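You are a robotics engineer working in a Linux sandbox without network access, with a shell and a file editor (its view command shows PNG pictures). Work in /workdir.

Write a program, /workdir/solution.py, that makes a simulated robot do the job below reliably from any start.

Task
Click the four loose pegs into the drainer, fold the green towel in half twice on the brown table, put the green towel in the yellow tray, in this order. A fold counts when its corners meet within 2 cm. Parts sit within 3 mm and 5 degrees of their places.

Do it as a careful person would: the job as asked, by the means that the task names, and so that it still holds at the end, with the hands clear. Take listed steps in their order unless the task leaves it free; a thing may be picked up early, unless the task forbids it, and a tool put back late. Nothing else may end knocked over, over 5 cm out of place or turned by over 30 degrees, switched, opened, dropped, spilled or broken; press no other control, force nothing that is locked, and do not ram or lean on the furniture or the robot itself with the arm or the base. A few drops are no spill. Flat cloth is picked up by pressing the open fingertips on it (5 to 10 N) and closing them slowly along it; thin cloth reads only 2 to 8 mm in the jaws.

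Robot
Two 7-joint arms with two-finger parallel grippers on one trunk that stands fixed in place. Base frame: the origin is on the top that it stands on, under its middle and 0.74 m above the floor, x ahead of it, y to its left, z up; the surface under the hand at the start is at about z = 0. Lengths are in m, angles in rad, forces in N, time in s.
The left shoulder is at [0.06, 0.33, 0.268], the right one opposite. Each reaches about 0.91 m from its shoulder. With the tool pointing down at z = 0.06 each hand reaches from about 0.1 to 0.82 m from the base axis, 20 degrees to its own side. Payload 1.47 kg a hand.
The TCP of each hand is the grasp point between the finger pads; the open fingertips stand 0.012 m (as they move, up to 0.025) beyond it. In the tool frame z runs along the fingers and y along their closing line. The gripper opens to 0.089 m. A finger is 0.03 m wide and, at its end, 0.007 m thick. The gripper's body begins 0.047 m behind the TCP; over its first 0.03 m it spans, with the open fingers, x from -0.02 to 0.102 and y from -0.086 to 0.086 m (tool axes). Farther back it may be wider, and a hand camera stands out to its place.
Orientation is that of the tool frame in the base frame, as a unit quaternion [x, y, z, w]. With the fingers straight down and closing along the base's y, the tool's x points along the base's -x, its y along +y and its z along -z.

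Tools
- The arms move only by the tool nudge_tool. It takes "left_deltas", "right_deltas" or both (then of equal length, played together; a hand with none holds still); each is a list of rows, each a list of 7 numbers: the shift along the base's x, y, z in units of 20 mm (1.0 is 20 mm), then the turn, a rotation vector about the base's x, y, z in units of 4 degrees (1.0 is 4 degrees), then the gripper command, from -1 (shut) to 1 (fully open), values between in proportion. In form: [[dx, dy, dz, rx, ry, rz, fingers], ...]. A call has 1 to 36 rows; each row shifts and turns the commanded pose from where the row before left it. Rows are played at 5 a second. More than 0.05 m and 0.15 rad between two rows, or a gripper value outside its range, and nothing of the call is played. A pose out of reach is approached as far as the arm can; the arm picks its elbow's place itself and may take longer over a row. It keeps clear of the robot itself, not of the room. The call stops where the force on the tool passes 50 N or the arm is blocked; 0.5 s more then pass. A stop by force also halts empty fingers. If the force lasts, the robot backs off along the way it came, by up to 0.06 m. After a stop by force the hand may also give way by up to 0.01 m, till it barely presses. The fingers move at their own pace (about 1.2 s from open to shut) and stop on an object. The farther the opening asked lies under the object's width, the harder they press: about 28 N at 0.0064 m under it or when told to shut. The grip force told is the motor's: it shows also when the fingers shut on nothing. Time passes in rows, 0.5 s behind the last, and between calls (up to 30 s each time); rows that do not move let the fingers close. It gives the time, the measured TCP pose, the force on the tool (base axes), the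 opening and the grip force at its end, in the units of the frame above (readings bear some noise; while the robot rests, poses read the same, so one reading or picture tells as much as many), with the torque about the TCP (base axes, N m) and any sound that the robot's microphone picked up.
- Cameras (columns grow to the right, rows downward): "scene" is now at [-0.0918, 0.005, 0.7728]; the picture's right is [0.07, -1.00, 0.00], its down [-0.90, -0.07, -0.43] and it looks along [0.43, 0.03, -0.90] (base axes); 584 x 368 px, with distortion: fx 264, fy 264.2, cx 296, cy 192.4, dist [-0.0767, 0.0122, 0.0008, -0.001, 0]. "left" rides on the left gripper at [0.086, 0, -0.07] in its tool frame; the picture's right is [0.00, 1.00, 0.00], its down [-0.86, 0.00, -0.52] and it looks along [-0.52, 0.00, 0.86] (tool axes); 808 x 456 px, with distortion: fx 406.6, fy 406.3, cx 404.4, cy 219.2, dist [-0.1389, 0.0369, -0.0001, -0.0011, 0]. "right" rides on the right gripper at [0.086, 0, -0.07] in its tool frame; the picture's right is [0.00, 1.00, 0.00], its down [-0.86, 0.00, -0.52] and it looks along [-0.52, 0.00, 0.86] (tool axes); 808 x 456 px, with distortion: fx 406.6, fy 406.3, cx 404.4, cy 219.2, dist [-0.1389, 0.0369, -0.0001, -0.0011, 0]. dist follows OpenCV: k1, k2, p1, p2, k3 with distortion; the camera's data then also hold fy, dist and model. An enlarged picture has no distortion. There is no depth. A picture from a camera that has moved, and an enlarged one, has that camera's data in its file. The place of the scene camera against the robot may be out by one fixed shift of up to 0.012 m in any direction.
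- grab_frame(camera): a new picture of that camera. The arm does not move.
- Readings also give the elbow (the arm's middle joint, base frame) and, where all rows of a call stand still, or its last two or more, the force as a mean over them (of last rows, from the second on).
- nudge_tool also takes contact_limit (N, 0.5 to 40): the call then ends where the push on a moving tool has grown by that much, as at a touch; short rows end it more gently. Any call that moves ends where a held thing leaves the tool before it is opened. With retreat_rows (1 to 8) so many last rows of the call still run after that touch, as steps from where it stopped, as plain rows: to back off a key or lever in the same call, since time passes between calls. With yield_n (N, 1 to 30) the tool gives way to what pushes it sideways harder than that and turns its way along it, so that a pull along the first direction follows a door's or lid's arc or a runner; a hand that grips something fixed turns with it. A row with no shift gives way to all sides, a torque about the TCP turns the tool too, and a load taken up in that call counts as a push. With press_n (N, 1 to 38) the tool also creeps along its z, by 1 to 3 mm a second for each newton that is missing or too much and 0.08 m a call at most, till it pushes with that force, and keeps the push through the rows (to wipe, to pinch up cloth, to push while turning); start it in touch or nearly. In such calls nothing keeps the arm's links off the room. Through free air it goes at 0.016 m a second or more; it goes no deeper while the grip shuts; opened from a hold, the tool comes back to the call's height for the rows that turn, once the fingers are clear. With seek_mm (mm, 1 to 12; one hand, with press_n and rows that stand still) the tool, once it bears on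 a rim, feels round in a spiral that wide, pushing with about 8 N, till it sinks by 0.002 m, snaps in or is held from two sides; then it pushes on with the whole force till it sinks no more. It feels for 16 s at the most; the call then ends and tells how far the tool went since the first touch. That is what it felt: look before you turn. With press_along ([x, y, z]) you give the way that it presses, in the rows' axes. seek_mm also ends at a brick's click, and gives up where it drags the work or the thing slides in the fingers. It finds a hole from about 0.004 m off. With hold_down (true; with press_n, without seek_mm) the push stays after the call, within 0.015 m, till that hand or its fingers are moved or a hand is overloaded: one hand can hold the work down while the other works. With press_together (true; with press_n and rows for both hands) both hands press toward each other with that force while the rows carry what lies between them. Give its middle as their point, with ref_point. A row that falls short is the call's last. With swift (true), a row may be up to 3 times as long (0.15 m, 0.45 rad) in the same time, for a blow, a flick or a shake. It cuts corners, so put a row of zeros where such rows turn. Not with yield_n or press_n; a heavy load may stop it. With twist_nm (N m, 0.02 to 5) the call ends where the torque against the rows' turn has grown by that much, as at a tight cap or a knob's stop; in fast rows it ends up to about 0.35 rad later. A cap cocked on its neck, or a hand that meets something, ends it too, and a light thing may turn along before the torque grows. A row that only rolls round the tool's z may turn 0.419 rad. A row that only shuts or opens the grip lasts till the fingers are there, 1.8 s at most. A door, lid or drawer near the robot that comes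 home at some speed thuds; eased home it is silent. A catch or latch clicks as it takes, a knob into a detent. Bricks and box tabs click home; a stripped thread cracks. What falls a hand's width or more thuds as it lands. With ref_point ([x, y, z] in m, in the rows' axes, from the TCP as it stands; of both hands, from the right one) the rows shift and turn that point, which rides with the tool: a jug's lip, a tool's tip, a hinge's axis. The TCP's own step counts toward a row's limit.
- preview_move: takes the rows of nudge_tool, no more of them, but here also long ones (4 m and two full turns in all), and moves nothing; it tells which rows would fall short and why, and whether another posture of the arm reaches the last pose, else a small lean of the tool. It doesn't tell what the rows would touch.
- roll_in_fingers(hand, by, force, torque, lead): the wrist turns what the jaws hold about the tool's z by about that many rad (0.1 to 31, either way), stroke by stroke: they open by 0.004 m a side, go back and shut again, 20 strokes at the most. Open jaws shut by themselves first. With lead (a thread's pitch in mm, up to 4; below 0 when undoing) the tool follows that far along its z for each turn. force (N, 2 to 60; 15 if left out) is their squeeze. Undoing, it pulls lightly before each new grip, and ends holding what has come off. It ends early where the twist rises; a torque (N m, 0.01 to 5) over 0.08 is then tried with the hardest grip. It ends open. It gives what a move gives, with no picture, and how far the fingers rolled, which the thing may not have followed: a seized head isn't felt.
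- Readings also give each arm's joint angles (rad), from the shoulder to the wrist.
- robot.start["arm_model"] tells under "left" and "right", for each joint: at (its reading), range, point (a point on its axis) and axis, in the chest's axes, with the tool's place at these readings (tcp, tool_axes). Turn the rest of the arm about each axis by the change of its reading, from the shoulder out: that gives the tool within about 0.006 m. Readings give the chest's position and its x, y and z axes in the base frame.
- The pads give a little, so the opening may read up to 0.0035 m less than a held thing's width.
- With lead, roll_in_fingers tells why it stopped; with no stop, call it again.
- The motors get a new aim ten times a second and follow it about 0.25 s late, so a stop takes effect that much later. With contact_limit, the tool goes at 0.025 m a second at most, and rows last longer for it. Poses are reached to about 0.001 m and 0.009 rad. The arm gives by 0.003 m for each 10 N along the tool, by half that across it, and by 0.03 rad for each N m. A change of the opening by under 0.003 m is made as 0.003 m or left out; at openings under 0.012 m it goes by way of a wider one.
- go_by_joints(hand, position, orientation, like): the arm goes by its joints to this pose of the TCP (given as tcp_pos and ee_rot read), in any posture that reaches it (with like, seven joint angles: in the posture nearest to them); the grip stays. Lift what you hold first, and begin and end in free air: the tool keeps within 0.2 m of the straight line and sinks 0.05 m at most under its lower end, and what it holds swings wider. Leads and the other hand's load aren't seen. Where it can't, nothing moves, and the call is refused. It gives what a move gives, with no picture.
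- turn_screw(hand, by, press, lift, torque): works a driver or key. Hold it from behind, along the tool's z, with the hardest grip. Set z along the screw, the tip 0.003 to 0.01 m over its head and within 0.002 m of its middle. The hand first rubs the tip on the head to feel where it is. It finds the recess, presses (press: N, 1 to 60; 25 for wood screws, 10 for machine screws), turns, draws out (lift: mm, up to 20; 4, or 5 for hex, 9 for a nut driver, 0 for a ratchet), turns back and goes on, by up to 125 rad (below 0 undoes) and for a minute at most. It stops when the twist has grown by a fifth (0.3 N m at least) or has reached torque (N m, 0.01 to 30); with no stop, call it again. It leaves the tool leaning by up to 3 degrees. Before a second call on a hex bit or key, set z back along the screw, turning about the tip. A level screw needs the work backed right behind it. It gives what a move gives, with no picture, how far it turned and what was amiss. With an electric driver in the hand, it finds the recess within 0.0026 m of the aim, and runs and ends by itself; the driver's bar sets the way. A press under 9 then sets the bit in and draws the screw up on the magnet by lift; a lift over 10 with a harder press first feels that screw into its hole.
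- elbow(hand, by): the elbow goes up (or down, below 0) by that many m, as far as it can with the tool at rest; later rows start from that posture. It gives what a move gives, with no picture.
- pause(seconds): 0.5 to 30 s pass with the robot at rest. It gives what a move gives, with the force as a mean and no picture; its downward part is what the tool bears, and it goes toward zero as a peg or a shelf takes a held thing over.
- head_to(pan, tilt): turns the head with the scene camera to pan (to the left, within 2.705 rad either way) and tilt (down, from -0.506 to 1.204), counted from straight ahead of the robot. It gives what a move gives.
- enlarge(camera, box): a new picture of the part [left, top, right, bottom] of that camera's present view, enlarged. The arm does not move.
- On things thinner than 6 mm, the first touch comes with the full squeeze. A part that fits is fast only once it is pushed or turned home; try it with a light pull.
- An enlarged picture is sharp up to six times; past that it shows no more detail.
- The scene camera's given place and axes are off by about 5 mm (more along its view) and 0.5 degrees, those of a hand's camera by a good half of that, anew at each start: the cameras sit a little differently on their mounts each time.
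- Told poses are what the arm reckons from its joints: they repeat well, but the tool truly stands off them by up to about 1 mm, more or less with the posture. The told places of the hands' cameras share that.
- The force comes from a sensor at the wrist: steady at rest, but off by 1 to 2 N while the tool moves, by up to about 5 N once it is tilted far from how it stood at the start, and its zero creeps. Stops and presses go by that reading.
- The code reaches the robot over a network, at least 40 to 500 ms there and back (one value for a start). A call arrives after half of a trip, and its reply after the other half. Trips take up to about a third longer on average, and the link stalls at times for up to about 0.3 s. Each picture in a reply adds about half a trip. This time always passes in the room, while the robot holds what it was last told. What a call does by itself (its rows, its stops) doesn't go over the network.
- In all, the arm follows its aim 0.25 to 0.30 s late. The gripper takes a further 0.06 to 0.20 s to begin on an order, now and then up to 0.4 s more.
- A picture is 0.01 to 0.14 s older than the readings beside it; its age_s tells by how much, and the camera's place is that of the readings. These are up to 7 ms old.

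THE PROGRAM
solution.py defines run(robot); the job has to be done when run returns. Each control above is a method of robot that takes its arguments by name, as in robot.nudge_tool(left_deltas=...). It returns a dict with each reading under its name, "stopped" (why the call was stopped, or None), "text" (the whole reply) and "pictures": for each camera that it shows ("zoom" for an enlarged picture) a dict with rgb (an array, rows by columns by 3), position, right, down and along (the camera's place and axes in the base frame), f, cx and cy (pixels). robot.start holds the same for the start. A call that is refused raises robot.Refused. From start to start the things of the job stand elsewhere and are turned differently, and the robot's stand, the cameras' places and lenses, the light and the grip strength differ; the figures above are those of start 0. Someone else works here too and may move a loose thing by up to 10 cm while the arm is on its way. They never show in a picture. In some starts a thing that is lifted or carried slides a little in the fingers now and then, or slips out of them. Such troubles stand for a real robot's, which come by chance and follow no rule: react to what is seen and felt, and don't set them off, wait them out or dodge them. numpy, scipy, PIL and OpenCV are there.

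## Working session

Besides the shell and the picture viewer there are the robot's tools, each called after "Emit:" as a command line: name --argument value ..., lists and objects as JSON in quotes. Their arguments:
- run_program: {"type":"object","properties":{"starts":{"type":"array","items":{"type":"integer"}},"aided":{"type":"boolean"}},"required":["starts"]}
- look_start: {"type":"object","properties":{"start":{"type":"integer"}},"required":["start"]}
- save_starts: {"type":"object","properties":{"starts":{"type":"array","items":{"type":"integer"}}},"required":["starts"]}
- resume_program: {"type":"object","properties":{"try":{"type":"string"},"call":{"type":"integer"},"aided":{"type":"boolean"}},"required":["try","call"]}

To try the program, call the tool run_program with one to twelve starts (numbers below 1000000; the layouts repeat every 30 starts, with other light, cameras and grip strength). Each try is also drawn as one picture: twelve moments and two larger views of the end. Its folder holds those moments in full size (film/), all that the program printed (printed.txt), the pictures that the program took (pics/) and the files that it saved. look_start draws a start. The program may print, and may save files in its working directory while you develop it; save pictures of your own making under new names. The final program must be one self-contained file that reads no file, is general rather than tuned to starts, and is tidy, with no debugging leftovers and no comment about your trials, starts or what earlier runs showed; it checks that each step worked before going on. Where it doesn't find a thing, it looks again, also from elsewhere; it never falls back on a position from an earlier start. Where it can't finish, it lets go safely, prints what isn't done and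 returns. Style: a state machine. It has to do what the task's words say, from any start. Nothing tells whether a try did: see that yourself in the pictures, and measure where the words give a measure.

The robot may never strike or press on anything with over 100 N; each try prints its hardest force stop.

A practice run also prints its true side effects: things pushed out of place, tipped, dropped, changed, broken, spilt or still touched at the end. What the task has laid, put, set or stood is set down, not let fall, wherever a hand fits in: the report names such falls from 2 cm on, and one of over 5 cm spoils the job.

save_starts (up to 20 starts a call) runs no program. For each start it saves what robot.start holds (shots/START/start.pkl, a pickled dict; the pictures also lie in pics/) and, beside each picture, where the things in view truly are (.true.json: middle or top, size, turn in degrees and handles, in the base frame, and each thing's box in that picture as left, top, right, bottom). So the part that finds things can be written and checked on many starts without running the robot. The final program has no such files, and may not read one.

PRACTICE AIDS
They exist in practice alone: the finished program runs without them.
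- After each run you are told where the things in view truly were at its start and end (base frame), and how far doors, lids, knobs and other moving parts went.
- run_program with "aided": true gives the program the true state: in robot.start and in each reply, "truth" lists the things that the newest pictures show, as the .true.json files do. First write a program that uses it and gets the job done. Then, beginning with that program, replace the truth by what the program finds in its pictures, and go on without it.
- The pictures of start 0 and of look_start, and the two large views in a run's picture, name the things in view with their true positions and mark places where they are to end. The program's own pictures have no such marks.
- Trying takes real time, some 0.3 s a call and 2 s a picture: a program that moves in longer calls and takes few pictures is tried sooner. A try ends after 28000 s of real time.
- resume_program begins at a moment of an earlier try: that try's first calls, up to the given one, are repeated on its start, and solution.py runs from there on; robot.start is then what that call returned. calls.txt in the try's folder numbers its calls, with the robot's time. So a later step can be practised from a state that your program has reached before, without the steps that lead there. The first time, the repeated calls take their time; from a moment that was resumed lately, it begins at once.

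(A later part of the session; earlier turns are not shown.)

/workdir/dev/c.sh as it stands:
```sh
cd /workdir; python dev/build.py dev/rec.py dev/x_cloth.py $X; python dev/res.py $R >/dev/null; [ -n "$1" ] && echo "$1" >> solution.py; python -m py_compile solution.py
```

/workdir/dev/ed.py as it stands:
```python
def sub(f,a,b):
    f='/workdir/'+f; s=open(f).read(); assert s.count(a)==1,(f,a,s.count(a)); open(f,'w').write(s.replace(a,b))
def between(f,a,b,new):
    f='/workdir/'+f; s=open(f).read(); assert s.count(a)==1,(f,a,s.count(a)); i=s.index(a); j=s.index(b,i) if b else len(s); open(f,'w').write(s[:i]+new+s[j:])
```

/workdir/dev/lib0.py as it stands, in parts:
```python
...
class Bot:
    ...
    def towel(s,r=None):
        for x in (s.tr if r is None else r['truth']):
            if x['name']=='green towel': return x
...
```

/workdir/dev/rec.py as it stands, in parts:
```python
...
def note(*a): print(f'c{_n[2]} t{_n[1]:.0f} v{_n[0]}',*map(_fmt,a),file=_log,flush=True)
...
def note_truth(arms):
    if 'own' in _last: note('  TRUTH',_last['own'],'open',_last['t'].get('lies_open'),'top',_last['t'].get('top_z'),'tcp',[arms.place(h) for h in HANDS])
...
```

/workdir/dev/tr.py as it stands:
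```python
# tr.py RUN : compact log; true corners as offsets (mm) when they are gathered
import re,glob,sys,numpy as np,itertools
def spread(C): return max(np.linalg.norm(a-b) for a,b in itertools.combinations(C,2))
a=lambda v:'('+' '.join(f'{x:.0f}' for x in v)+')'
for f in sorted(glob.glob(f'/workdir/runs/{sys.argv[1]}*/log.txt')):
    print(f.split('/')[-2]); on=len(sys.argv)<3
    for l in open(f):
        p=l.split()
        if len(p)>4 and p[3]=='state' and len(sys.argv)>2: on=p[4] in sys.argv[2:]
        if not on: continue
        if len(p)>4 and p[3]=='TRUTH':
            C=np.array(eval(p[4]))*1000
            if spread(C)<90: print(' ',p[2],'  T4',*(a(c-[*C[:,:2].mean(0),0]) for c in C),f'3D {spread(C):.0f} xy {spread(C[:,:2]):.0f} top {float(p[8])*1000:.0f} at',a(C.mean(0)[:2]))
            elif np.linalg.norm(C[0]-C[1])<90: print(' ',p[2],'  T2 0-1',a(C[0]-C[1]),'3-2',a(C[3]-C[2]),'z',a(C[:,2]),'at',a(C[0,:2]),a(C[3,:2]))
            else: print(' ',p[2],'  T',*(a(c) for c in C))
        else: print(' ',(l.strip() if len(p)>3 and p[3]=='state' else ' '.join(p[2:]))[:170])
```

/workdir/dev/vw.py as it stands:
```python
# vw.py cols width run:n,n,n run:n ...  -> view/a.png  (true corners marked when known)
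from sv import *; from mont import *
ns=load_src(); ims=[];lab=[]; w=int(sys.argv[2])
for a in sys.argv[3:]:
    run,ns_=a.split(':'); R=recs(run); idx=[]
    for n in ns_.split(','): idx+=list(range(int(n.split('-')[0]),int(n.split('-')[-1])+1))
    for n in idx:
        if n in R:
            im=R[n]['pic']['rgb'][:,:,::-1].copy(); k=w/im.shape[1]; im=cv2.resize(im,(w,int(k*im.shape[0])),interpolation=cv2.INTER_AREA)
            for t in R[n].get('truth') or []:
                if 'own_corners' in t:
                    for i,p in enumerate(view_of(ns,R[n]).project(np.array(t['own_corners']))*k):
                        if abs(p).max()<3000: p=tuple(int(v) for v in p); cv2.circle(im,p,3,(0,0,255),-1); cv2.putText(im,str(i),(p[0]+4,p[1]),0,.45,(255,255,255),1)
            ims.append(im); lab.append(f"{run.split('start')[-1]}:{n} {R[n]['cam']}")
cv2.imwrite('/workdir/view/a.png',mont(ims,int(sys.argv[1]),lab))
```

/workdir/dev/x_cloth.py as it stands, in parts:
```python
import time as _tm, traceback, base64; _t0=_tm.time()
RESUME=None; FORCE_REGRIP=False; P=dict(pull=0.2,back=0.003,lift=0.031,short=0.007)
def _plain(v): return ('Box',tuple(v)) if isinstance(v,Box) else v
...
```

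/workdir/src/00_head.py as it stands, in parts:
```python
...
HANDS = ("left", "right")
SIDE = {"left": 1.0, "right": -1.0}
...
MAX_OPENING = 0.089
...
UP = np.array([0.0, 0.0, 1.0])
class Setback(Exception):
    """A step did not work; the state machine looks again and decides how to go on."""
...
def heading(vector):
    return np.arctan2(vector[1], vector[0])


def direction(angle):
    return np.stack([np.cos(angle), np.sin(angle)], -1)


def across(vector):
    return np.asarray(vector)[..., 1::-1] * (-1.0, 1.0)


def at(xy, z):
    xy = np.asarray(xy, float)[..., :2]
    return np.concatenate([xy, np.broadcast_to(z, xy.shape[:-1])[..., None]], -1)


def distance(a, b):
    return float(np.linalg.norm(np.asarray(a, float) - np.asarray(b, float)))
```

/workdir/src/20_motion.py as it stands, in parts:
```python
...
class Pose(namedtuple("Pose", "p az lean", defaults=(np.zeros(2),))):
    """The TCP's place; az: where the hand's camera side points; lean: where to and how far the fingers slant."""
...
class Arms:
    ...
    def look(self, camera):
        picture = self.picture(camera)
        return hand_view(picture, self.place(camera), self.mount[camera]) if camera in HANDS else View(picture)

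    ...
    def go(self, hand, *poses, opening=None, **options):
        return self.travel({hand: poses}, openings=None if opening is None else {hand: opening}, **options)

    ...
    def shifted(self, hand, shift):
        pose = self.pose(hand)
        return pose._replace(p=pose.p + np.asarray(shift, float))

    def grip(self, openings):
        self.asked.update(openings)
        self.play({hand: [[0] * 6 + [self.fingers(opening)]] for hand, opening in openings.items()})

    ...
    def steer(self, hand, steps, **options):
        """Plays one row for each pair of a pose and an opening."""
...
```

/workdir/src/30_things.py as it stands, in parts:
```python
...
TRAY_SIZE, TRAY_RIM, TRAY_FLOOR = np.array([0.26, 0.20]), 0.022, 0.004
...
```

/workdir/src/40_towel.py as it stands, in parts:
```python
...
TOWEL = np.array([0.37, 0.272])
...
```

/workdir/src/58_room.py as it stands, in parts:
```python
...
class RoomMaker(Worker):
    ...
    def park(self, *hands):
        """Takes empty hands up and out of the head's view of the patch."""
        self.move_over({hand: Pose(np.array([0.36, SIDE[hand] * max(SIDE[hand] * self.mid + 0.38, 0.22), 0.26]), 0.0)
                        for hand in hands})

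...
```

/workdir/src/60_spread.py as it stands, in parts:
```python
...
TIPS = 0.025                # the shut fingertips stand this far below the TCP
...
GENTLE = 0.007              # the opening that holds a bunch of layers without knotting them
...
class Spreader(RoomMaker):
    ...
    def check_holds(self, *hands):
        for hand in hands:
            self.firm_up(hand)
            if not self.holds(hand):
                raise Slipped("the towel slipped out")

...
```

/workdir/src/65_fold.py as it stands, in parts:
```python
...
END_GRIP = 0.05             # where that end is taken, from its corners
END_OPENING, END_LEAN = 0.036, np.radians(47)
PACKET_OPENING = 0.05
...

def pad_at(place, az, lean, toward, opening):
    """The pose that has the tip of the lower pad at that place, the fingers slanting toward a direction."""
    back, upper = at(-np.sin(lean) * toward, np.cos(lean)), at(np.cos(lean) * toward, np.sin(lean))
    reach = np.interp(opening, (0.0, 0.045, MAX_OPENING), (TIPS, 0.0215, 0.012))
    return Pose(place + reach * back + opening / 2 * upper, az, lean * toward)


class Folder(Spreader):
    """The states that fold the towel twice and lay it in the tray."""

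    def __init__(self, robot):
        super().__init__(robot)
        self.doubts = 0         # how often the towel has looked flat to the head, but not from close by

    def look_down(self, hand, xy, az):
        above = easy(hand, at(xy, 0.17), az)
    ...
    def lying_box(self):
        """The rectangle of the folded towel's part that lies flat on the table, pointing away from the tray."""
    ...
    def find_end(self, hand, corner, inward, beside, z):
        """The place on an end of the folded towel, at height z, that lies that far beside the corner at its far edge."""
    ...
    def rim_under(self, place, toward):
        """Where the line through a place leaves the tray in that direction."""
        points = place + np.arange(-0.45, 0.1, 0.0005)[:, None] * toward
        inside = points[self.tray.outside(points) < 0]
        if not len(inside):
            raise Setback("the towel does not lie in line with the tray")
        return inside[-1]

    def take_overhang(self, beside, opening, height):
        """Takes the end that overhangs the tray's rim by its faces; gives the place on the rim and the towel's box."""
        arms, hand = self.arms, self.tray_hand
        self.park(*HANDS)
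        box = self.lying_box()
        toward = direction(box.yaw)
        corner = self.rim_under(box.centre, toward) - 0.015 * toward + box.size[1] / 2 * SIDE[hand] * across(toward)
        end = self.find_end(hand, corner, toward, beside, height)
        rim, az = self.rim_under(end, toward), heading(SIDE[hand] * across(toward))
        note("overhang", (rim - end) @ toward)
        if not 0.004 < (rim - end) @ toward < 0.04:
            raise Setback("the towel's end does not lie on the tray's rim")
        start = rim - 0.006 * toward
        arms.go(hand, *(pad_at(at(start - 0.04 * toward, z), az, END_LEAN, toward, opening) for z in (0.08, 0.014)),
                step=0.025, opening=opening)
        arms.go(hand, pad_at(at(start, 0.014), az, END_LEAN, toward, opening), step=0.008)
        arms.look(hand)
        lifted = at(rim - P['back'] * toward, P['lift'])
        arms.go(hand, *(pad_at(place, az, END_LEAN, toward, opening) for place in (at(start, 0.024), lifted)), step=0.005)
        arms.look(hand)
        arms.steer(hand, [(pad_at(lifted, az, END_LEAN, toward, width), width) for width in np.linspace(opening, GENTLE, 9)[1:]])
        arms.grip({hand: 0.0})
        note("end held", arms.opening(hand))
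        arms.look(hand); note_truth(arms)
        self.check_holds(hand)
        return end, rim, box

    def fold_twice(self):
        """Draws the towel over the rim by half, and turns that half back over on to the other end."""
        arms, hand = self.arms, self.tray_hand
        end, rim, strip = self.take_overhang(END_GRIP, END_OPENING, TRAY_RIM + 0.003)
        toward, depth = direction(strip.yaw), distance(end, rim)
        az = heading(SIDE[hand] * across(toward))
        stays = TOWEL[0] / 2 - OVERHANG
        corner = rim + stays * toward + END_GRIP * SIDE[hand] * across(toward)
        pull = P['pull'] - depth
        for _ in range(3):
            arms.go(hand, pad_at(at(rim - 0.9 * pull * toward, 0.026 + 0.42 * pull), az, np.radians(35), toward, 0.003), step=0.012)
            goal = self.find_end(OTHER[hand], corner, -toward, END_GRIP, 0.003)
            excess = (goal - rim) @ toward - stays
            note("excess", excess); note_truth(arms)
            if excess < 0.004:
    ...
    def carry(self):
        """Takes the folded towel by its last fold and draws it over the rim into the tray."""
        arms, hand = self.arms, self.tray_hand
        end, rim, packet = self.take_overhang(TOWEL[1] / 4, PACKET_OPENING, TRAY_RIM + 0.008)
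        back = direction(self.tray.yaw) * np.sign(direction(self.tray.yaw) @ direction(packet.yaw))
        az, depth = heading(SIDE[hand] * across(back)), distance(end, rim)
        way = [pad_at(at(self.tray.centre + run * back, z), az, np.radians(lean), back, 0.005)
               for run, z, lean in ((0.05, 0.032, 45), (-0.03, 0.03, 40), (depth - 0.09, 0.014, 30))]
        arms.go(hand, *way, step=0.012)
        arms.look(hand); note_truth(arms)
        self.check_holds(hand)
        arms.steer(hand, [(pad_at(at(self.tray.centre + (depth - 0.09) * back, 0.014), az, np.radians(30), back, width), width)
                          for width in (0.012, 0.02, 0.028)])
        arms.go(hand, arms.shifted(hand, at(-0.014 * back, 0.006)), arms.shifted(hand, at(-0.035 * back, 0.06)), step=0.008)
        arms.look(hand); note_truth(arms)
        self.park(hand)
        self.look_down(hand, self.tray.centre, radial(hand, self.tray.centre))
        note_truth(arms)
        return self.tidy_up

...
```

View /workdir/view/a.png

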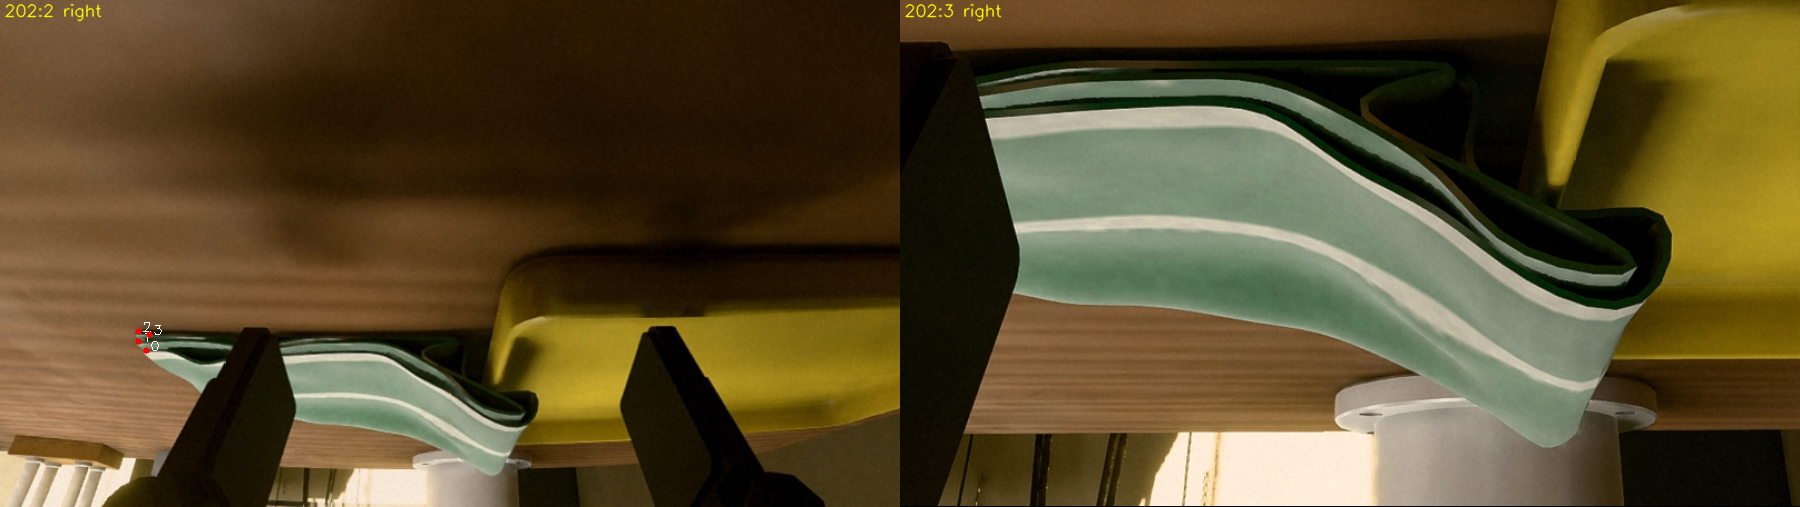

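```bash
cd /workdir
python - <<'EOF'
import sys; sys.path.insert(0,'dev')
from ed import *
f='src/65_fold.py'
between(f,'def pad_at(','class Folder','''def pad_at(place, az, lean, toward, opening, top=False):
    """The pose that has the tip of the lower (or top) pad at that place, the fingers slanting toward a direction."""
    back, upper = at(-np.sin(lean) * toward, np.cos(lean)), at(np.cos(lean) * toward, np.sin(lean))
    reach = np.interp(opening, (0.0, 0.045, MAX_OPENING), (TIPS, 0.0215, 0.012))
    return Pose(place + reach * back + (-0.5 if top else 0.5) * opening * upper, az, lean * toward)


''')
between(f,'    def take_overhang(self','    def fold_twice','''    def find_overhang(self, beside, height):
        """A place on the end that overhangs the tray's rim, the place of the rim there, and the way along the towel."""
        hand = self.tray_hand
        self.park(*HANDS)
        box = self.lying_box()
        toward = direction(box.yaw)
        corner = self.rim_under(box.centre, toward) - 0.015 * toward + box.size[1] / 2 * SIDE[hand] * across(toward)
        end = self.find_end(hand, corner, toward, beside, height)
        rim = self.rim_under(end, toward)
        note("overhang", (rim - end) @ toward)
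        if not 0.004 < (rim - end) @ toward < 0.04:
            raise Setback("the towel's end does not lie on the tray's rim")
        return end, rim, toward

    def take_end(self, rim, toward):
        """Slips the lower finger under the end that overhangs the rim, and closes on it while lifting it."""
        arms, hand = self.arms, self.tray_hand
        start, az = rim - 0.006 * toward, heading(SIDE[hand] * across(toward))
        arms.go(hand, *(pad_at(at(start - 0.04 * toward, z), az, END_LEAN, toward, END_OPENING) for z in (0.08, 0.0135)),
                step=0.025, opening=END_OPENING)
        arms.go(hand, pad_at(at(start, 0.0135), az, END_LEAN, toward, END_OPENING), step=0.008)
        arms.look(hand)
        arms.steer(hand, [(pad_at(at(start + 0.004 * share ** 3 * toward, 0.0135 + 0.014 * share), az, END_LEAN, toward, width), width)
                          for share, width in zip(np.linspace(0, 1, 9)[1:], np.linspace(END_OPENING, GENTLE, 9)[1:])])
        arms.grip({hand: 0.0})
        note("end held", arms.opening(hand))
        arms.look(hand); note_truth(arms)
        self.check_holds(hand)

    def take_fold(self, end, rim, toward):
        """Presses the loop of the fold flat on the rim with the upper finger, and closes the lower one under it."""
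        arms, hand = self.arms, self.tray_hand
        place, az = rim - max(P['x'], distance(end, rim) - 0.011) * toward, heading(SIDE[hand] * across(toward))
        lean, opening = np.radians(P['lean']), P['w']
        arms.go(hand, *(pad_at(at(place, z), az, lean, toward, opening, True) for z in (0.1, 0.055)), step=0.025, opening=opening)
        arms.go(hand, pad_at(at(place, P['z']), az, lean, toward, opening, True), step=0.004)
        arms.look(hand)
        arms.steer(hand, [(pad_at(at(place, P['z']), az, lean, toward, width, True), width) for width in np.linspace(opening, GENTLE, 7)[1:]])
        arms.grip({hand: 0.0})
        note("fold held", arms.opening(hand))
        arms.look(hand); note_truth(arms)
        self.check_holds(hand)
        arms.go(hand, arms.shifted(hand, 0.01 * UP))

''')
sub(f,'''        end, rim, strip = self.take_overhang(END_GRIP, END_OPENING, TRAY_RIM + 0.003)
        toward, depth = direction(strip.yaw), distance(end, rim)
        az = heading(SIDE[hand] * across(toward))
''','''        end, rim, toward = self.find_overhang(END_GRIP, TRAY_RIM + 0.003)
        self.take_end(rim, toward)
        az, depth = heading(SIDE[hand] * across(toward)), distance(end, rim)
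''')
sub(f,'''        end, rim, packet = self.take_overhang(TOWEL[1] / 4, PACKET_OPENING, TRAY_RIM + 0.008)
        back = direction(self.tray.yaw) * np.sign(direction(self.tray.yaw) @ direction(packet.yaw))
''','''        end, rim, toward = self.find_overhang(TOWEL[1] / 4, TRAY_RIM + 0.008)
        self.take_fold(end, rim, toward)
        back = direction(self.tray.yaw) * np.sign(direction(self.tray.yaw) @ toward)
''')
sub(f,'((0.05, 0.032, 45), (-0.03, 0.03, 40), (depth - 0.09, 0.014, 30))','((0.06, 0.036, 40), (-0.03, 0.03, 40), (depth - 0.09, 0.014, 30))')
sub('dev/x_cloth.py',"back=0.003,lift=0.031","x=0.003,lean=35,w=0.03,z=0.03")
EOF
R="056_start202:carry" sh dev/c.sh "Dev.tidy_up=lambda self: None"
```

```text
(no output)
```

Emit:
resume_program --try "056_start202" --call 192 --aided true

```text
start 202: the program ran to its end; ended at 363 s after 25 calls; force stops 0; side effects: none; picture: runs/060_start202/film.png
truly, at the start (base frame, m): drainer peg middle [0.021, 0.176, 0.061], turned -109.0 degrees; drainer peg middle [0.068, 0.16, 0.061], turned -109.0 degrees; drainer peg middle [0.004, 0.129, 0.061], turned -109.0 degrees; drainer peg middle [0.051, 0.113, 0.061], turned -109.0 degrees; green towel middle [0.25, -0.082, 0.021], its own corners [[0.157, -0.08, 0.001], [0.245, -0.133, 0.001], [0.377, -0.078, 0.001], [0.288, -0.133, 0.003]], 20% lying open; yellow tray top [0.29, -0.394, 0.004], turned 115.0 degrees; glassware drainer middle [0.225, 0.205, 0.064], turned -90.0 degrees; yellow tray middle [0.29, -0.394, 0.011], turned -65.0 degrees
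truly, at the end (base frame, m): drainer peg middle [0.021, 0.176, 0.061], turned -109.0 degrees; drainer peg middle [0.068, 0.16, 0.061], turned -109.0 degrees; drainer peg middle [0.004, 0.129, 0.061], turned -109.0 degrees; drainer peg middle [0.051, 0.113, 0.061], turned -109.0 degrees; green towel middle [0.362, -0.443, 0.008], its own corners [[0.428, -0.373, 0.01], [0.428, -0.369, 0.008], [0.425, -0.34, 0.006], [0.422, -0.342, 0.005]], 28% lying open; brown table top [0.285, -0.08, 0.0], turned 90.0 degrees; yellow tray top [0.368, -0.452, 0.004], turned 180.0 degrees; yellow tray middle [0.368, -0.452, 0.011], turned 0.0 degrees; glassware drainer middle [0.225, 0.205, 0.064], turned -90.0 degrees; peg block middle [0.036, 0.145, 0.01], turned -109.0 degrees
```

```bash
cd /workdir; python dev/tr.py 060; cd dev; python vw.py 3 620 060_start202:4-9
```

```text
060_start202
  c194 t333 v1 state carry 2
  v2   T4 (-4 -1 8) (2 0 6) (3 1 2) (-2 -1 1) 3D 9 xy 7 top 41 at (403 -173)
  v2 box ([0.3232,-0.2237] 1.571 [0.1005,0.1395])
  v3 end right [0.3445,-0.3357]
  v3 overhang 0.0125
  v4 fold held 0.0044
  v5   T4 (-4 -0 8) (2 -0 6) (3 2 2) (-2 -0 1) 3D 9 xy 7 top 38 at (403 -174)
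  v6   T4 (2 -18 10) (3 -12 8) (-1 16 6) (-3 14 5) 3D 33 xy 33 top 25 at (425 -356)
  v7   T4 (2 -17 10) (2 -13 8) (-1 16 6) (-4 14 5) 3D 33 xy 33 top 19 at (426 -356)
  v8   T4 (2 -17 10) (2 -13 8) (-1 16 6) (-4 14 5) 3D 33 xy 33 top 19 at (426 -356)
  c217 t363 v8 state <lambda> 105
```

View /workdir/view/a.png

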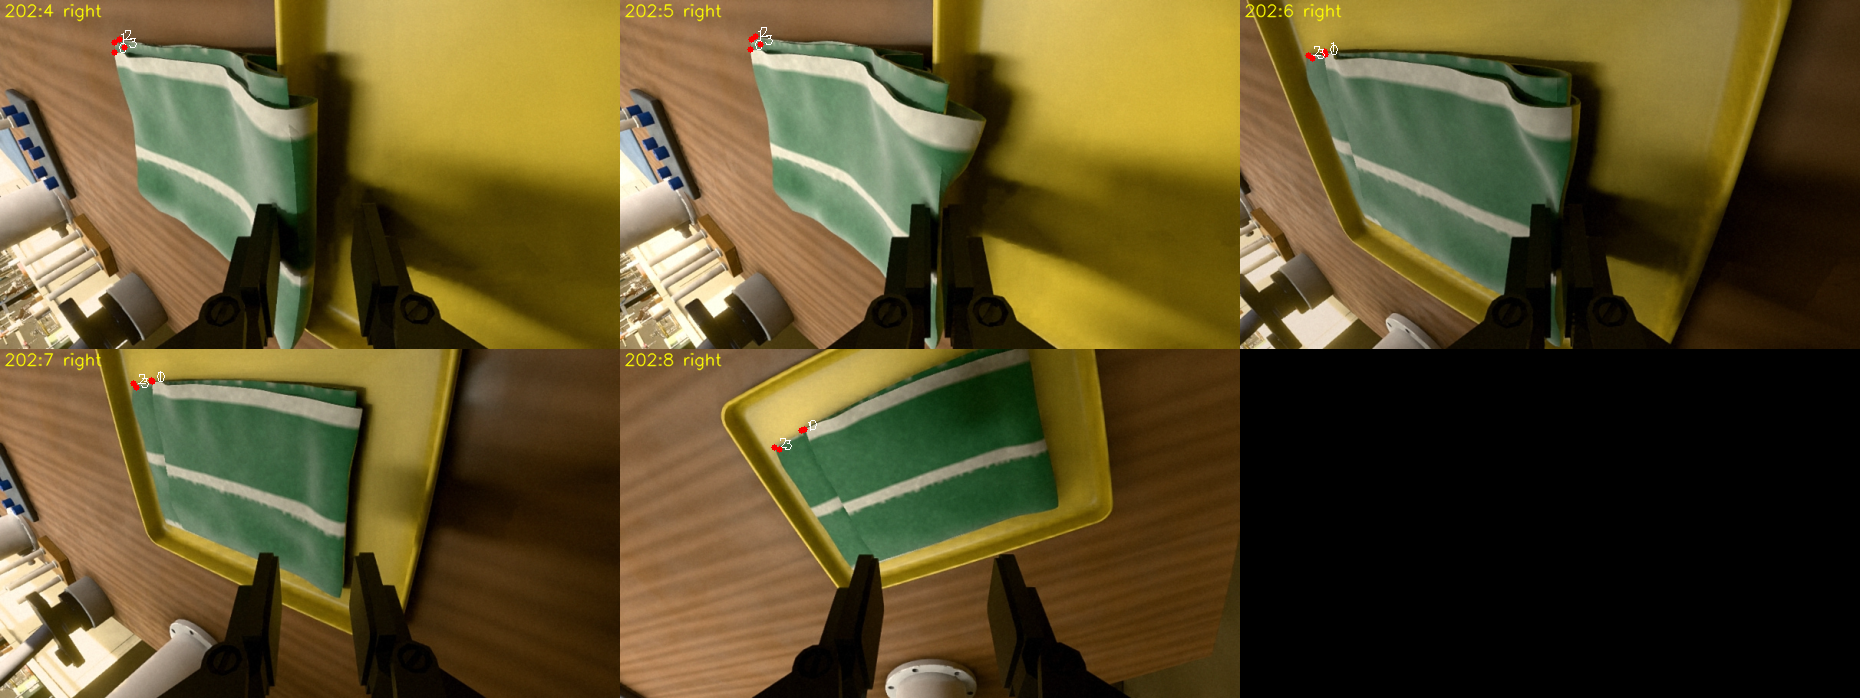

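```bash
cd /workdir; wc -l src/*.py dev/*.py; cat src/65_fold.py
```

```text
    61 src/00_head.py
   164 src/10_camera.py
   229 src/20_motion.py
   203 src/30_things.py
   157 src/40_towel.py
    57 src/50_job.py
   139 src/55_pegs.py
   142 src/58_room.py
   241 src/60_spread.py
   241 src/65_fold.py
    31 src/90_run.py
     7 dev/build.py
    21 dev/chk1.py
     9 dev/crop.py
     4 dev/ed.py
    62 dev/fit_fingers.py
    18 dev/flow.py
    16 dev/folds.py
    29 dev/layouts.py
    70 dev/lib0.py
     7 dev/lst.py
    25 dev/mock.py
    22 dev/mock2.py
    29 dev/mock3.py
    12 dev/mont.py
   149 dev/old_65_fold.py
    38 dev/rec.py
    13 dev/res.py
    12 dev/show.py
    16 dev/sq.py
    41 dev/sv.py
    12 dev/t1.py
    14 dev/t_apex.py
    19 dev/t_cloth.py
    30 dev/t_corner.py
    21 dev/t_ear.py
    11 dev/t_heap.py
    22 dev/t_hem.py
     6 dev/t_lay.py
    40 dev/t_pegs.py
    14 dev/t_plan.py
    18 dev/t_str.py
    18 dev/t_survey.py
    16 dev/tr.py
    15 dev/vw.py
    58 dev/x_a.py
     3 dev/x_b.py
    11 dev/x_c.py
    32 dev/x_cloth.py
    47 dev/x_end.py
    11 dev/x_hem.py
    28 dev/x_line.py
    34 dev/x_pin2.py
    48 dev/x_pinch.py
    38 dev/x_re.py
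    40 dev/x_s.py
    19 dev/x_two.py
    11 dev/zc.py
  2901 total
# ---------------------------------------------------------------- the job: folding the towel
LAID_Z = 0.036
# From a hanging fold's touch-down to its place: the share of the way that is left, and the share of the height.
TRAILING = ((1.0, 1.0), (0.72, 0.82), (0.42, 0.52), (0.15, 0.16), (0.0, 0.0))
OVERHANG = 0.033            # the once folded towel's end is laid this far over the tray's rim, to be taken by its faces
END_GRIP = 0.05             # where that end is taken, from its corners
END_OPENING, END_LEAN = 0.036, np.radians(47)
PACKET_OPENING = 0.05


def trailing(end, back, hang, drag):
    """Places for a hand that lays what hangs from it down behind itself."""
    run, top = hang - TIPS + drag, hang + 0.004
    return [at(end + run * back, top + 0.04), *(at(end + left * run * back, LAID_Z + high * (top - LAID_Z))
                                                for left, high in TRAILING)]


def pad_at(place, az, lean, toward, opening, top=False):
    """The pose that has the tip of the lower (or top) pad at that place, the fingers slanting toward a direction."""
    back, upper = at(-np.sin(lean) * toward, np.cos(lean)), at(np.cos(lean) * toward, np.sin(lean))
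    reach = np.interp(opening, (0.0, 0.045, MAX_OPENING), (TIPS, 0.0215, 0.012))
    return Pose(place + reach * back + (-0.5 if top else 0.5) * opening * upper, az, lean * toward)


class Folder(Spreader):
    """The states that fold the towel twice and lay it in the tray."""

    def __init__(self, robot):
        super().__init__(robot)
        self.doubts = 0         # how often the towel has looked flat to the head, but not from close by

    def look_down(self, hand, xy, az):
        above = easy(hand, at(xy, 0.17), az)
        self.move_over({hand: above})
        self.arms.go(hand, above, opening=ASTRIDE, slack=0.02)
        return self.arms.look(hand)

    def astride_middle(self, hand, edge):
        """The hand on the towel's middle line at the short edge on its side; None unless that edge lies straight."""
        inward, along = -SIDE[hand] * direction(edge.yaw), across(direction(edge.yaw))
        corner = edge.centre - edge.size[0] / 2 * inward
        cloth = cloth_near(self.look_down(hand, corner + 0.11 * along, heading(inward)), corner + 0.11 * along, 0.2)
        corner = corner + (cloth.edge(corner, inward, along, (0.03, 0.08)) + FRINGE) * along
        if np.isnan(corner).any():
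            return None
        middle, runs = TOWEL[1] / 2, np.arange(0.03, 0.3, 0.002)
        inside = cloth.edge(corner, along, inward, (middle - 0.02, middle + 0.02), 0.035)
        stripe = cloth.stripe(corner + 0.01 * inward, along, inward, middle - 0.025, middle + 0.02)
        depth = runs[np.argmin(cloth.profile(cloth.mask, corner, along, inward, runs, (0.03, 0.045, 0.06)) > 0.5)]
        note("end", hand, corner, "stripe", stripe, "depth", depth, "inside", inside)
        if not (abs(stripe - middle) < 0.011 and depth > 0.208 - 0.008 * self.doubts and np.isfinite(inside)):
            return None
        xy = corner + stripe_side(middle, stripe) * along + (inside + HEM_INSIDE) * inward
        return Pose(at(xy, TIPS), heading(inward)) if self.hand_fits(hand, xy, heading(inward), ASTRIDE) else None

    def size_up(self):
        """Looks at how the towel lies. If it is flat, both hands take its middle line; else it is spread further."""
        cloth = self.find_towel()
        edge = cloth.far_edge()
        note("edge", tuple(edge), cloth.area)
        if abs(edge.size[0] - TOWEL[0]) < 0.025 and edge.size[1] > 0.25 and cloth.area > 0.068:
            self.slide_tray(self.tray_aside)
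            poses = {hand: self.astride_middle(hand, edge) for hand in HANDS}
            if all(poses.values()) and not (FORCE_REGRIP and not self.doubts):
                if self.nip(poses):
                    return self.fold_once
                self.let_go(*HANDS)
                return self.size_up
            self.doubts += 1
            self.park(*HANDS)
        return self.take_corner(cloth)

    def fold_once(self):
        """Lifts the towel by its middle line and trails it down double, one end on the tray's rim."""
        arms, side = self.arms, SIDE[self.tray_hand]
        half = np.array([0.0, self.span() / 2 + 0.0015, 0.0])
        self.together({hand: easy(hand, at(arms.place(hand), 0.18), arms.pose(hand).az) for hand in HANDS}, step=0.015)
        arms.look("left")
        end = self.tray.centre - (0.058, side * (TRAY_SIZE[0] / 2 - OVERHANG + HEM_INSIDE + half[1]))
        way = [{hand: easy(hand, place + SIDE[hand] * half + (hand == self.tray_hand) * 0.026 * UP, -SIDE[hand] * np.pi / 2)
                for hand in HANDS} for place in trailing(end, direction(0.0), TOWEL[1] / 2 + 0.013, 0.055)]
        way = [{hand: pose._replace(p=pose.p - at(TIPS * pose.lean, 0.0)) for hand, pose in stage.items()} for stage in way]
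        self.together(way[0], step=0.02)
        self.check_holds(*HANDS)
        arms.look("scene")
        self.together(*way[1:], step=0.012)
        self.check_holds(*HANDS)
        arms.ease_fingers(dict.fromkeys(HANDS, direction(0.0)), np.linspace(0.005, 0.054, 8))
        return self.fold_twice

    def lying_box(self):
        """The rectangle of the folded towel's part that lies flat on the table, pointing away from the tray."""
        cloth = self.overview()
        part = self.tray.outside(cloth.outline) > 0.05
        box = cloth.box(part if part.any() else slice(None), np.pi / 2)
        note("box", tuple(box))
        if abs(box.size[1] - 2 * FRINGE - TOWEL[1] / 2) > 0.018:
            raise Setback("the towel did not fold as it should")
        return box._replace(yaw=box.yaw - np.pi * (self.tray_hand == "left"))

    def find_end(self, hand, corner, inward, beside, z):
        """The place on an end of the folded towel, at height z, that lies that far beside the corner at its far edge."""
        along = across(inward) * -np.sign(across(inward)[0])
        view = self.look_down(hand, corner + 0.04 * along + 0.02 * inward, heading(-along))
        side, end = (cloth_near(view, corner, 0.15, height) for height in (z / 2, z))
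        corner = corner + (side.edge(corner, inward, along, (0.015, 0.055), 0.035) + FRINGE + beside) * along
        place = corner + (end.edge(corner, along, inward, (-0.035, 0.015), 0.04) + FRINGE) * inward
        note("end", hand, place)
        if np.isnan(place).any():
            raise Setback("the folded towel's end was not found")
        return place

    def rim_under(self, place, toward):
        """Where the line through a place leaves the tray in that direction."""
        points = place + np.arange(-0.45, 0.1, 0.0005)[:, None] * toward
        inside = points[self.tray.outside(points) < 0]
        if not len(inside):
            raise Setback("the towel does not lie in line with the tray")
        return inside[-1]

    def find_overhang(self, beside, height):
        """A place on the end that overhangs the tray's rim, the place of the rim there, and the way along the towel."""
        hand = self.tray_hand
        self.park(*HANDS)
        box = self.lying_box()
        toward = direction(box.yaw)
        corner = self.rim_under(box.centre, toward) - 0.015 * toward + box.size[1] / 2 * SIDE[hand] * across(toward)
        end = self.find_end(hand, corner, toward, beside, height)
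        rim = self.rim_under(end, toward)
        note("overhang", (rim - end) @ toward)
        if not 0.004 < (rim - end) @ toward < 0.04:
            raise Setback("the towel's end does not lie on the tray's rim")
        return end, rim, toward

    def take_end(self, rim, toward):
        """Slips the lower finger under the end that overhangs the rim, and closes on it while lifting it."""
        arms, hand = self.arms, self.tray_hand
        start, az = rim - 0.006 * toward, heading(SIDE[hand] * across(toward))
        arms.go(hand, *(pad_at(at(start - 0.04 * toward, z), az, END_LEAN, toward, END_OPENING) for z in (0.08, 0.0135)),
                step=0.025, opening=END_OPENING)
        arms.go(hand, pad_at(at(start, 0.0135), az, END_LEAN, toward, END_OPENING), step=0.008)
        arms.look(hand)
        arms.steer(hand, [(pad_at(at(start + 0.004 * share ** 3 * toward, 0.0135 + 0.014 * share), az, END_LEAN, toward, width), width)
                          for share, width in zip(np.linspace(0, 1, 9)[1:], np.linspace(END_OPENING, GENTLE, 9)[1:])])
        arms.grip({hand: 0.0})
        note("end held", arms.opening(hand))
        arms.look(hand); note_truth(arms)
        self.check_holds(hand)

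    def take_fold(self, end, rim, toward):
        """Presses the loop of the fold flat on the rim with the upper finger, and closes the lower one under it."""
        arms, hand = self.arms, self.tray_hand
        place, az = rim - max(P['x'], distance(end, rim) - 0.011) * toward, heading(SIDE[hand] * across(toward))
        lean, opening = np.radians(P['lean']), P['w']
        arms.go(hand, *(pad_at(at(place, z), az, lean, toward, opening, True) for z in (0.1, 0.055)), step=0.025, opening=opening)
        arms.go(hand, pad_at(at(place, P['z']), az, lean, toward, opening, True), step=0.004)
        arms.look(hand)
        arms.steer(hand, [(pad_at(at(place, P['z']), az, lean, toward, width, True), width) for width in np.linspace(opening, GENTLE, 7)[1:]])
        arms.grip({hand: 0.0})
        note("fold held", arms.opening(hand))
        arms.look(hand); note_truth(arms)
        self.check_holds(hand)
        arms.go(hand, arms.shifted(hand, 0.01 * UP))

    def fold_twice(self):
        """Draws the towel over the rim by half, and turns that half back over on to the other end."""
        arms, hand = self.arms, self.tray_hand
        end, rim, toward = self.find_overhang(END_GRIP, TRAY_RIM + 0.003)
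        self.take_end(rim, toward)
        az, depth = heading(SIDE[hand] * across(toward)), distance(end, rim)
        stays = TOWEL[0] / 2 - OVERHANG
        corner = rim + stays * toward + END_GRIP * SIDE[hand] * across(toward)
        pull = P['pull'] - depth
        for _ in range(3):
            arms.go(hand, pad_at(at(rim - 0.9 * pull * toward, 0.026 + 0.42 * pull), az, np.radians(35), toward, 0.003), step=0.012)
            goal = self.find_end(OTHER[hand], corner, -toward, END_GRIP, 0.003)
            excess = (goal - rim) @ toward - stays
            note("excess", excess); note_truth(arms)
            if excess < 0.004:
                break
            pull += 0.6 * excess
        self.park(OTHER[hand])
        arms.look(hand)
        self.check_holds(hand)
        toward = unit(goal - rim)
        az, last = heading(SIDE[hand] * across(toward)), np.radians(20)
        stop = goal - (depth + P['short']) * toward
        way = [pad_at(at(stop - left * toward, z), az, lean, toward, 0.003) for left, z, lean in
               ((0.23, 0.15, 0.5 * END_LEAN), (0.15, 0.155, -0.1 * last), (0.066, 0.09, -0.8 * last), (0.0, 0.024, -last))]
        arms.go(hand, *way, step=0.015)
        arms.look(hand); note_truth(arms)
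        self.check_holds(hand)
        arms.grip({hand: 0.014})
        arms.go(hand, arms.shifted(hand, at(0.03 * toward, 0.0)), arms.shifted(hand, at(0.04 * toward, 0.03)), step=0.008)
        arms.look(hand); note_truth(arms)
        return self.carry

    def carry(self):
        """Takes the folded towel by its last fold and draws it over the rim into the tray."""
        arms, hand = self.arms, self.tray_hand
        end, rim, toward = self.find_overhang(TOWEL[1] / 4, TRAY_RIM + 0.008)
        self.take_fold(end, rim, toward)
        back = direction(self.tray.yaw) * np.sign(direction(self.tray.yaw) @ toward)
        az, depth = heading(SIDE[hand] * across(back)), distance(end, rim)
        way = [pad_at(at(self.tray.centre + run * back, z), az, np.radians(lean), back, 0.005)
               for run, z, lean in ((0.06, 0.036, 40), (-0.03, 0.03, 40), (depth - 0.09, 0.014, 30))]
        arms.go(hand, *way, step=0.012)
        arms.look(hand); note_truth(arms)
        self.check_holds(hand)
        arms.steer(hand, [(pad_at(at(self.tray.centre + (depth - 0.09) * back, 0.014), az, np.radians(30), back, width), width)
                          for width in (0.012, 0.02, 0.028)])
        arms.go(hand, arms.shifted(hand, at(-0.014 * back, 0.006)), arms.shifted(hand, at(-0.035 * back, 0.06)), step=0.008)
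        arms.look(hand); note_truth(arms)
        self.park(hand)
        self.look_down(hand, self.tray.centre, radial(hand, self.tray.centre))
        note_truth(arms)
        return self.tidy_up

    def tidy_up(self):
        self.slide_tray(self.tray_home)
        self.park(*HANDS)
        self.find_towel()
        return None

    def put_down(self):
        """After a setback: lays down the towel if it is held, and lets go."""
        arms = self.arms
        for hand in HANDS:
            self.firm_up(hand)
        holding = [hand for hand in HANDS if self.holds(hand)]
        if any(arms.place(hand)[2] > 0.13 for hand in holding):
            if len(holding) == 2:
                self.trail(min(self.span(), 0.34))
            else:
                self.holder = holding[0]
                self.let_go(OTHER[self.holder])
                self.draw_out()
        if len(holding) == 1 and arms.place(holding[0])[2] > 0.07:
            arms.go(holding[0], self.in_lane(holding[0], 0.17, 0.06), step=0.03)
        self.let_go(*HANDS)
        return self.size_up
```

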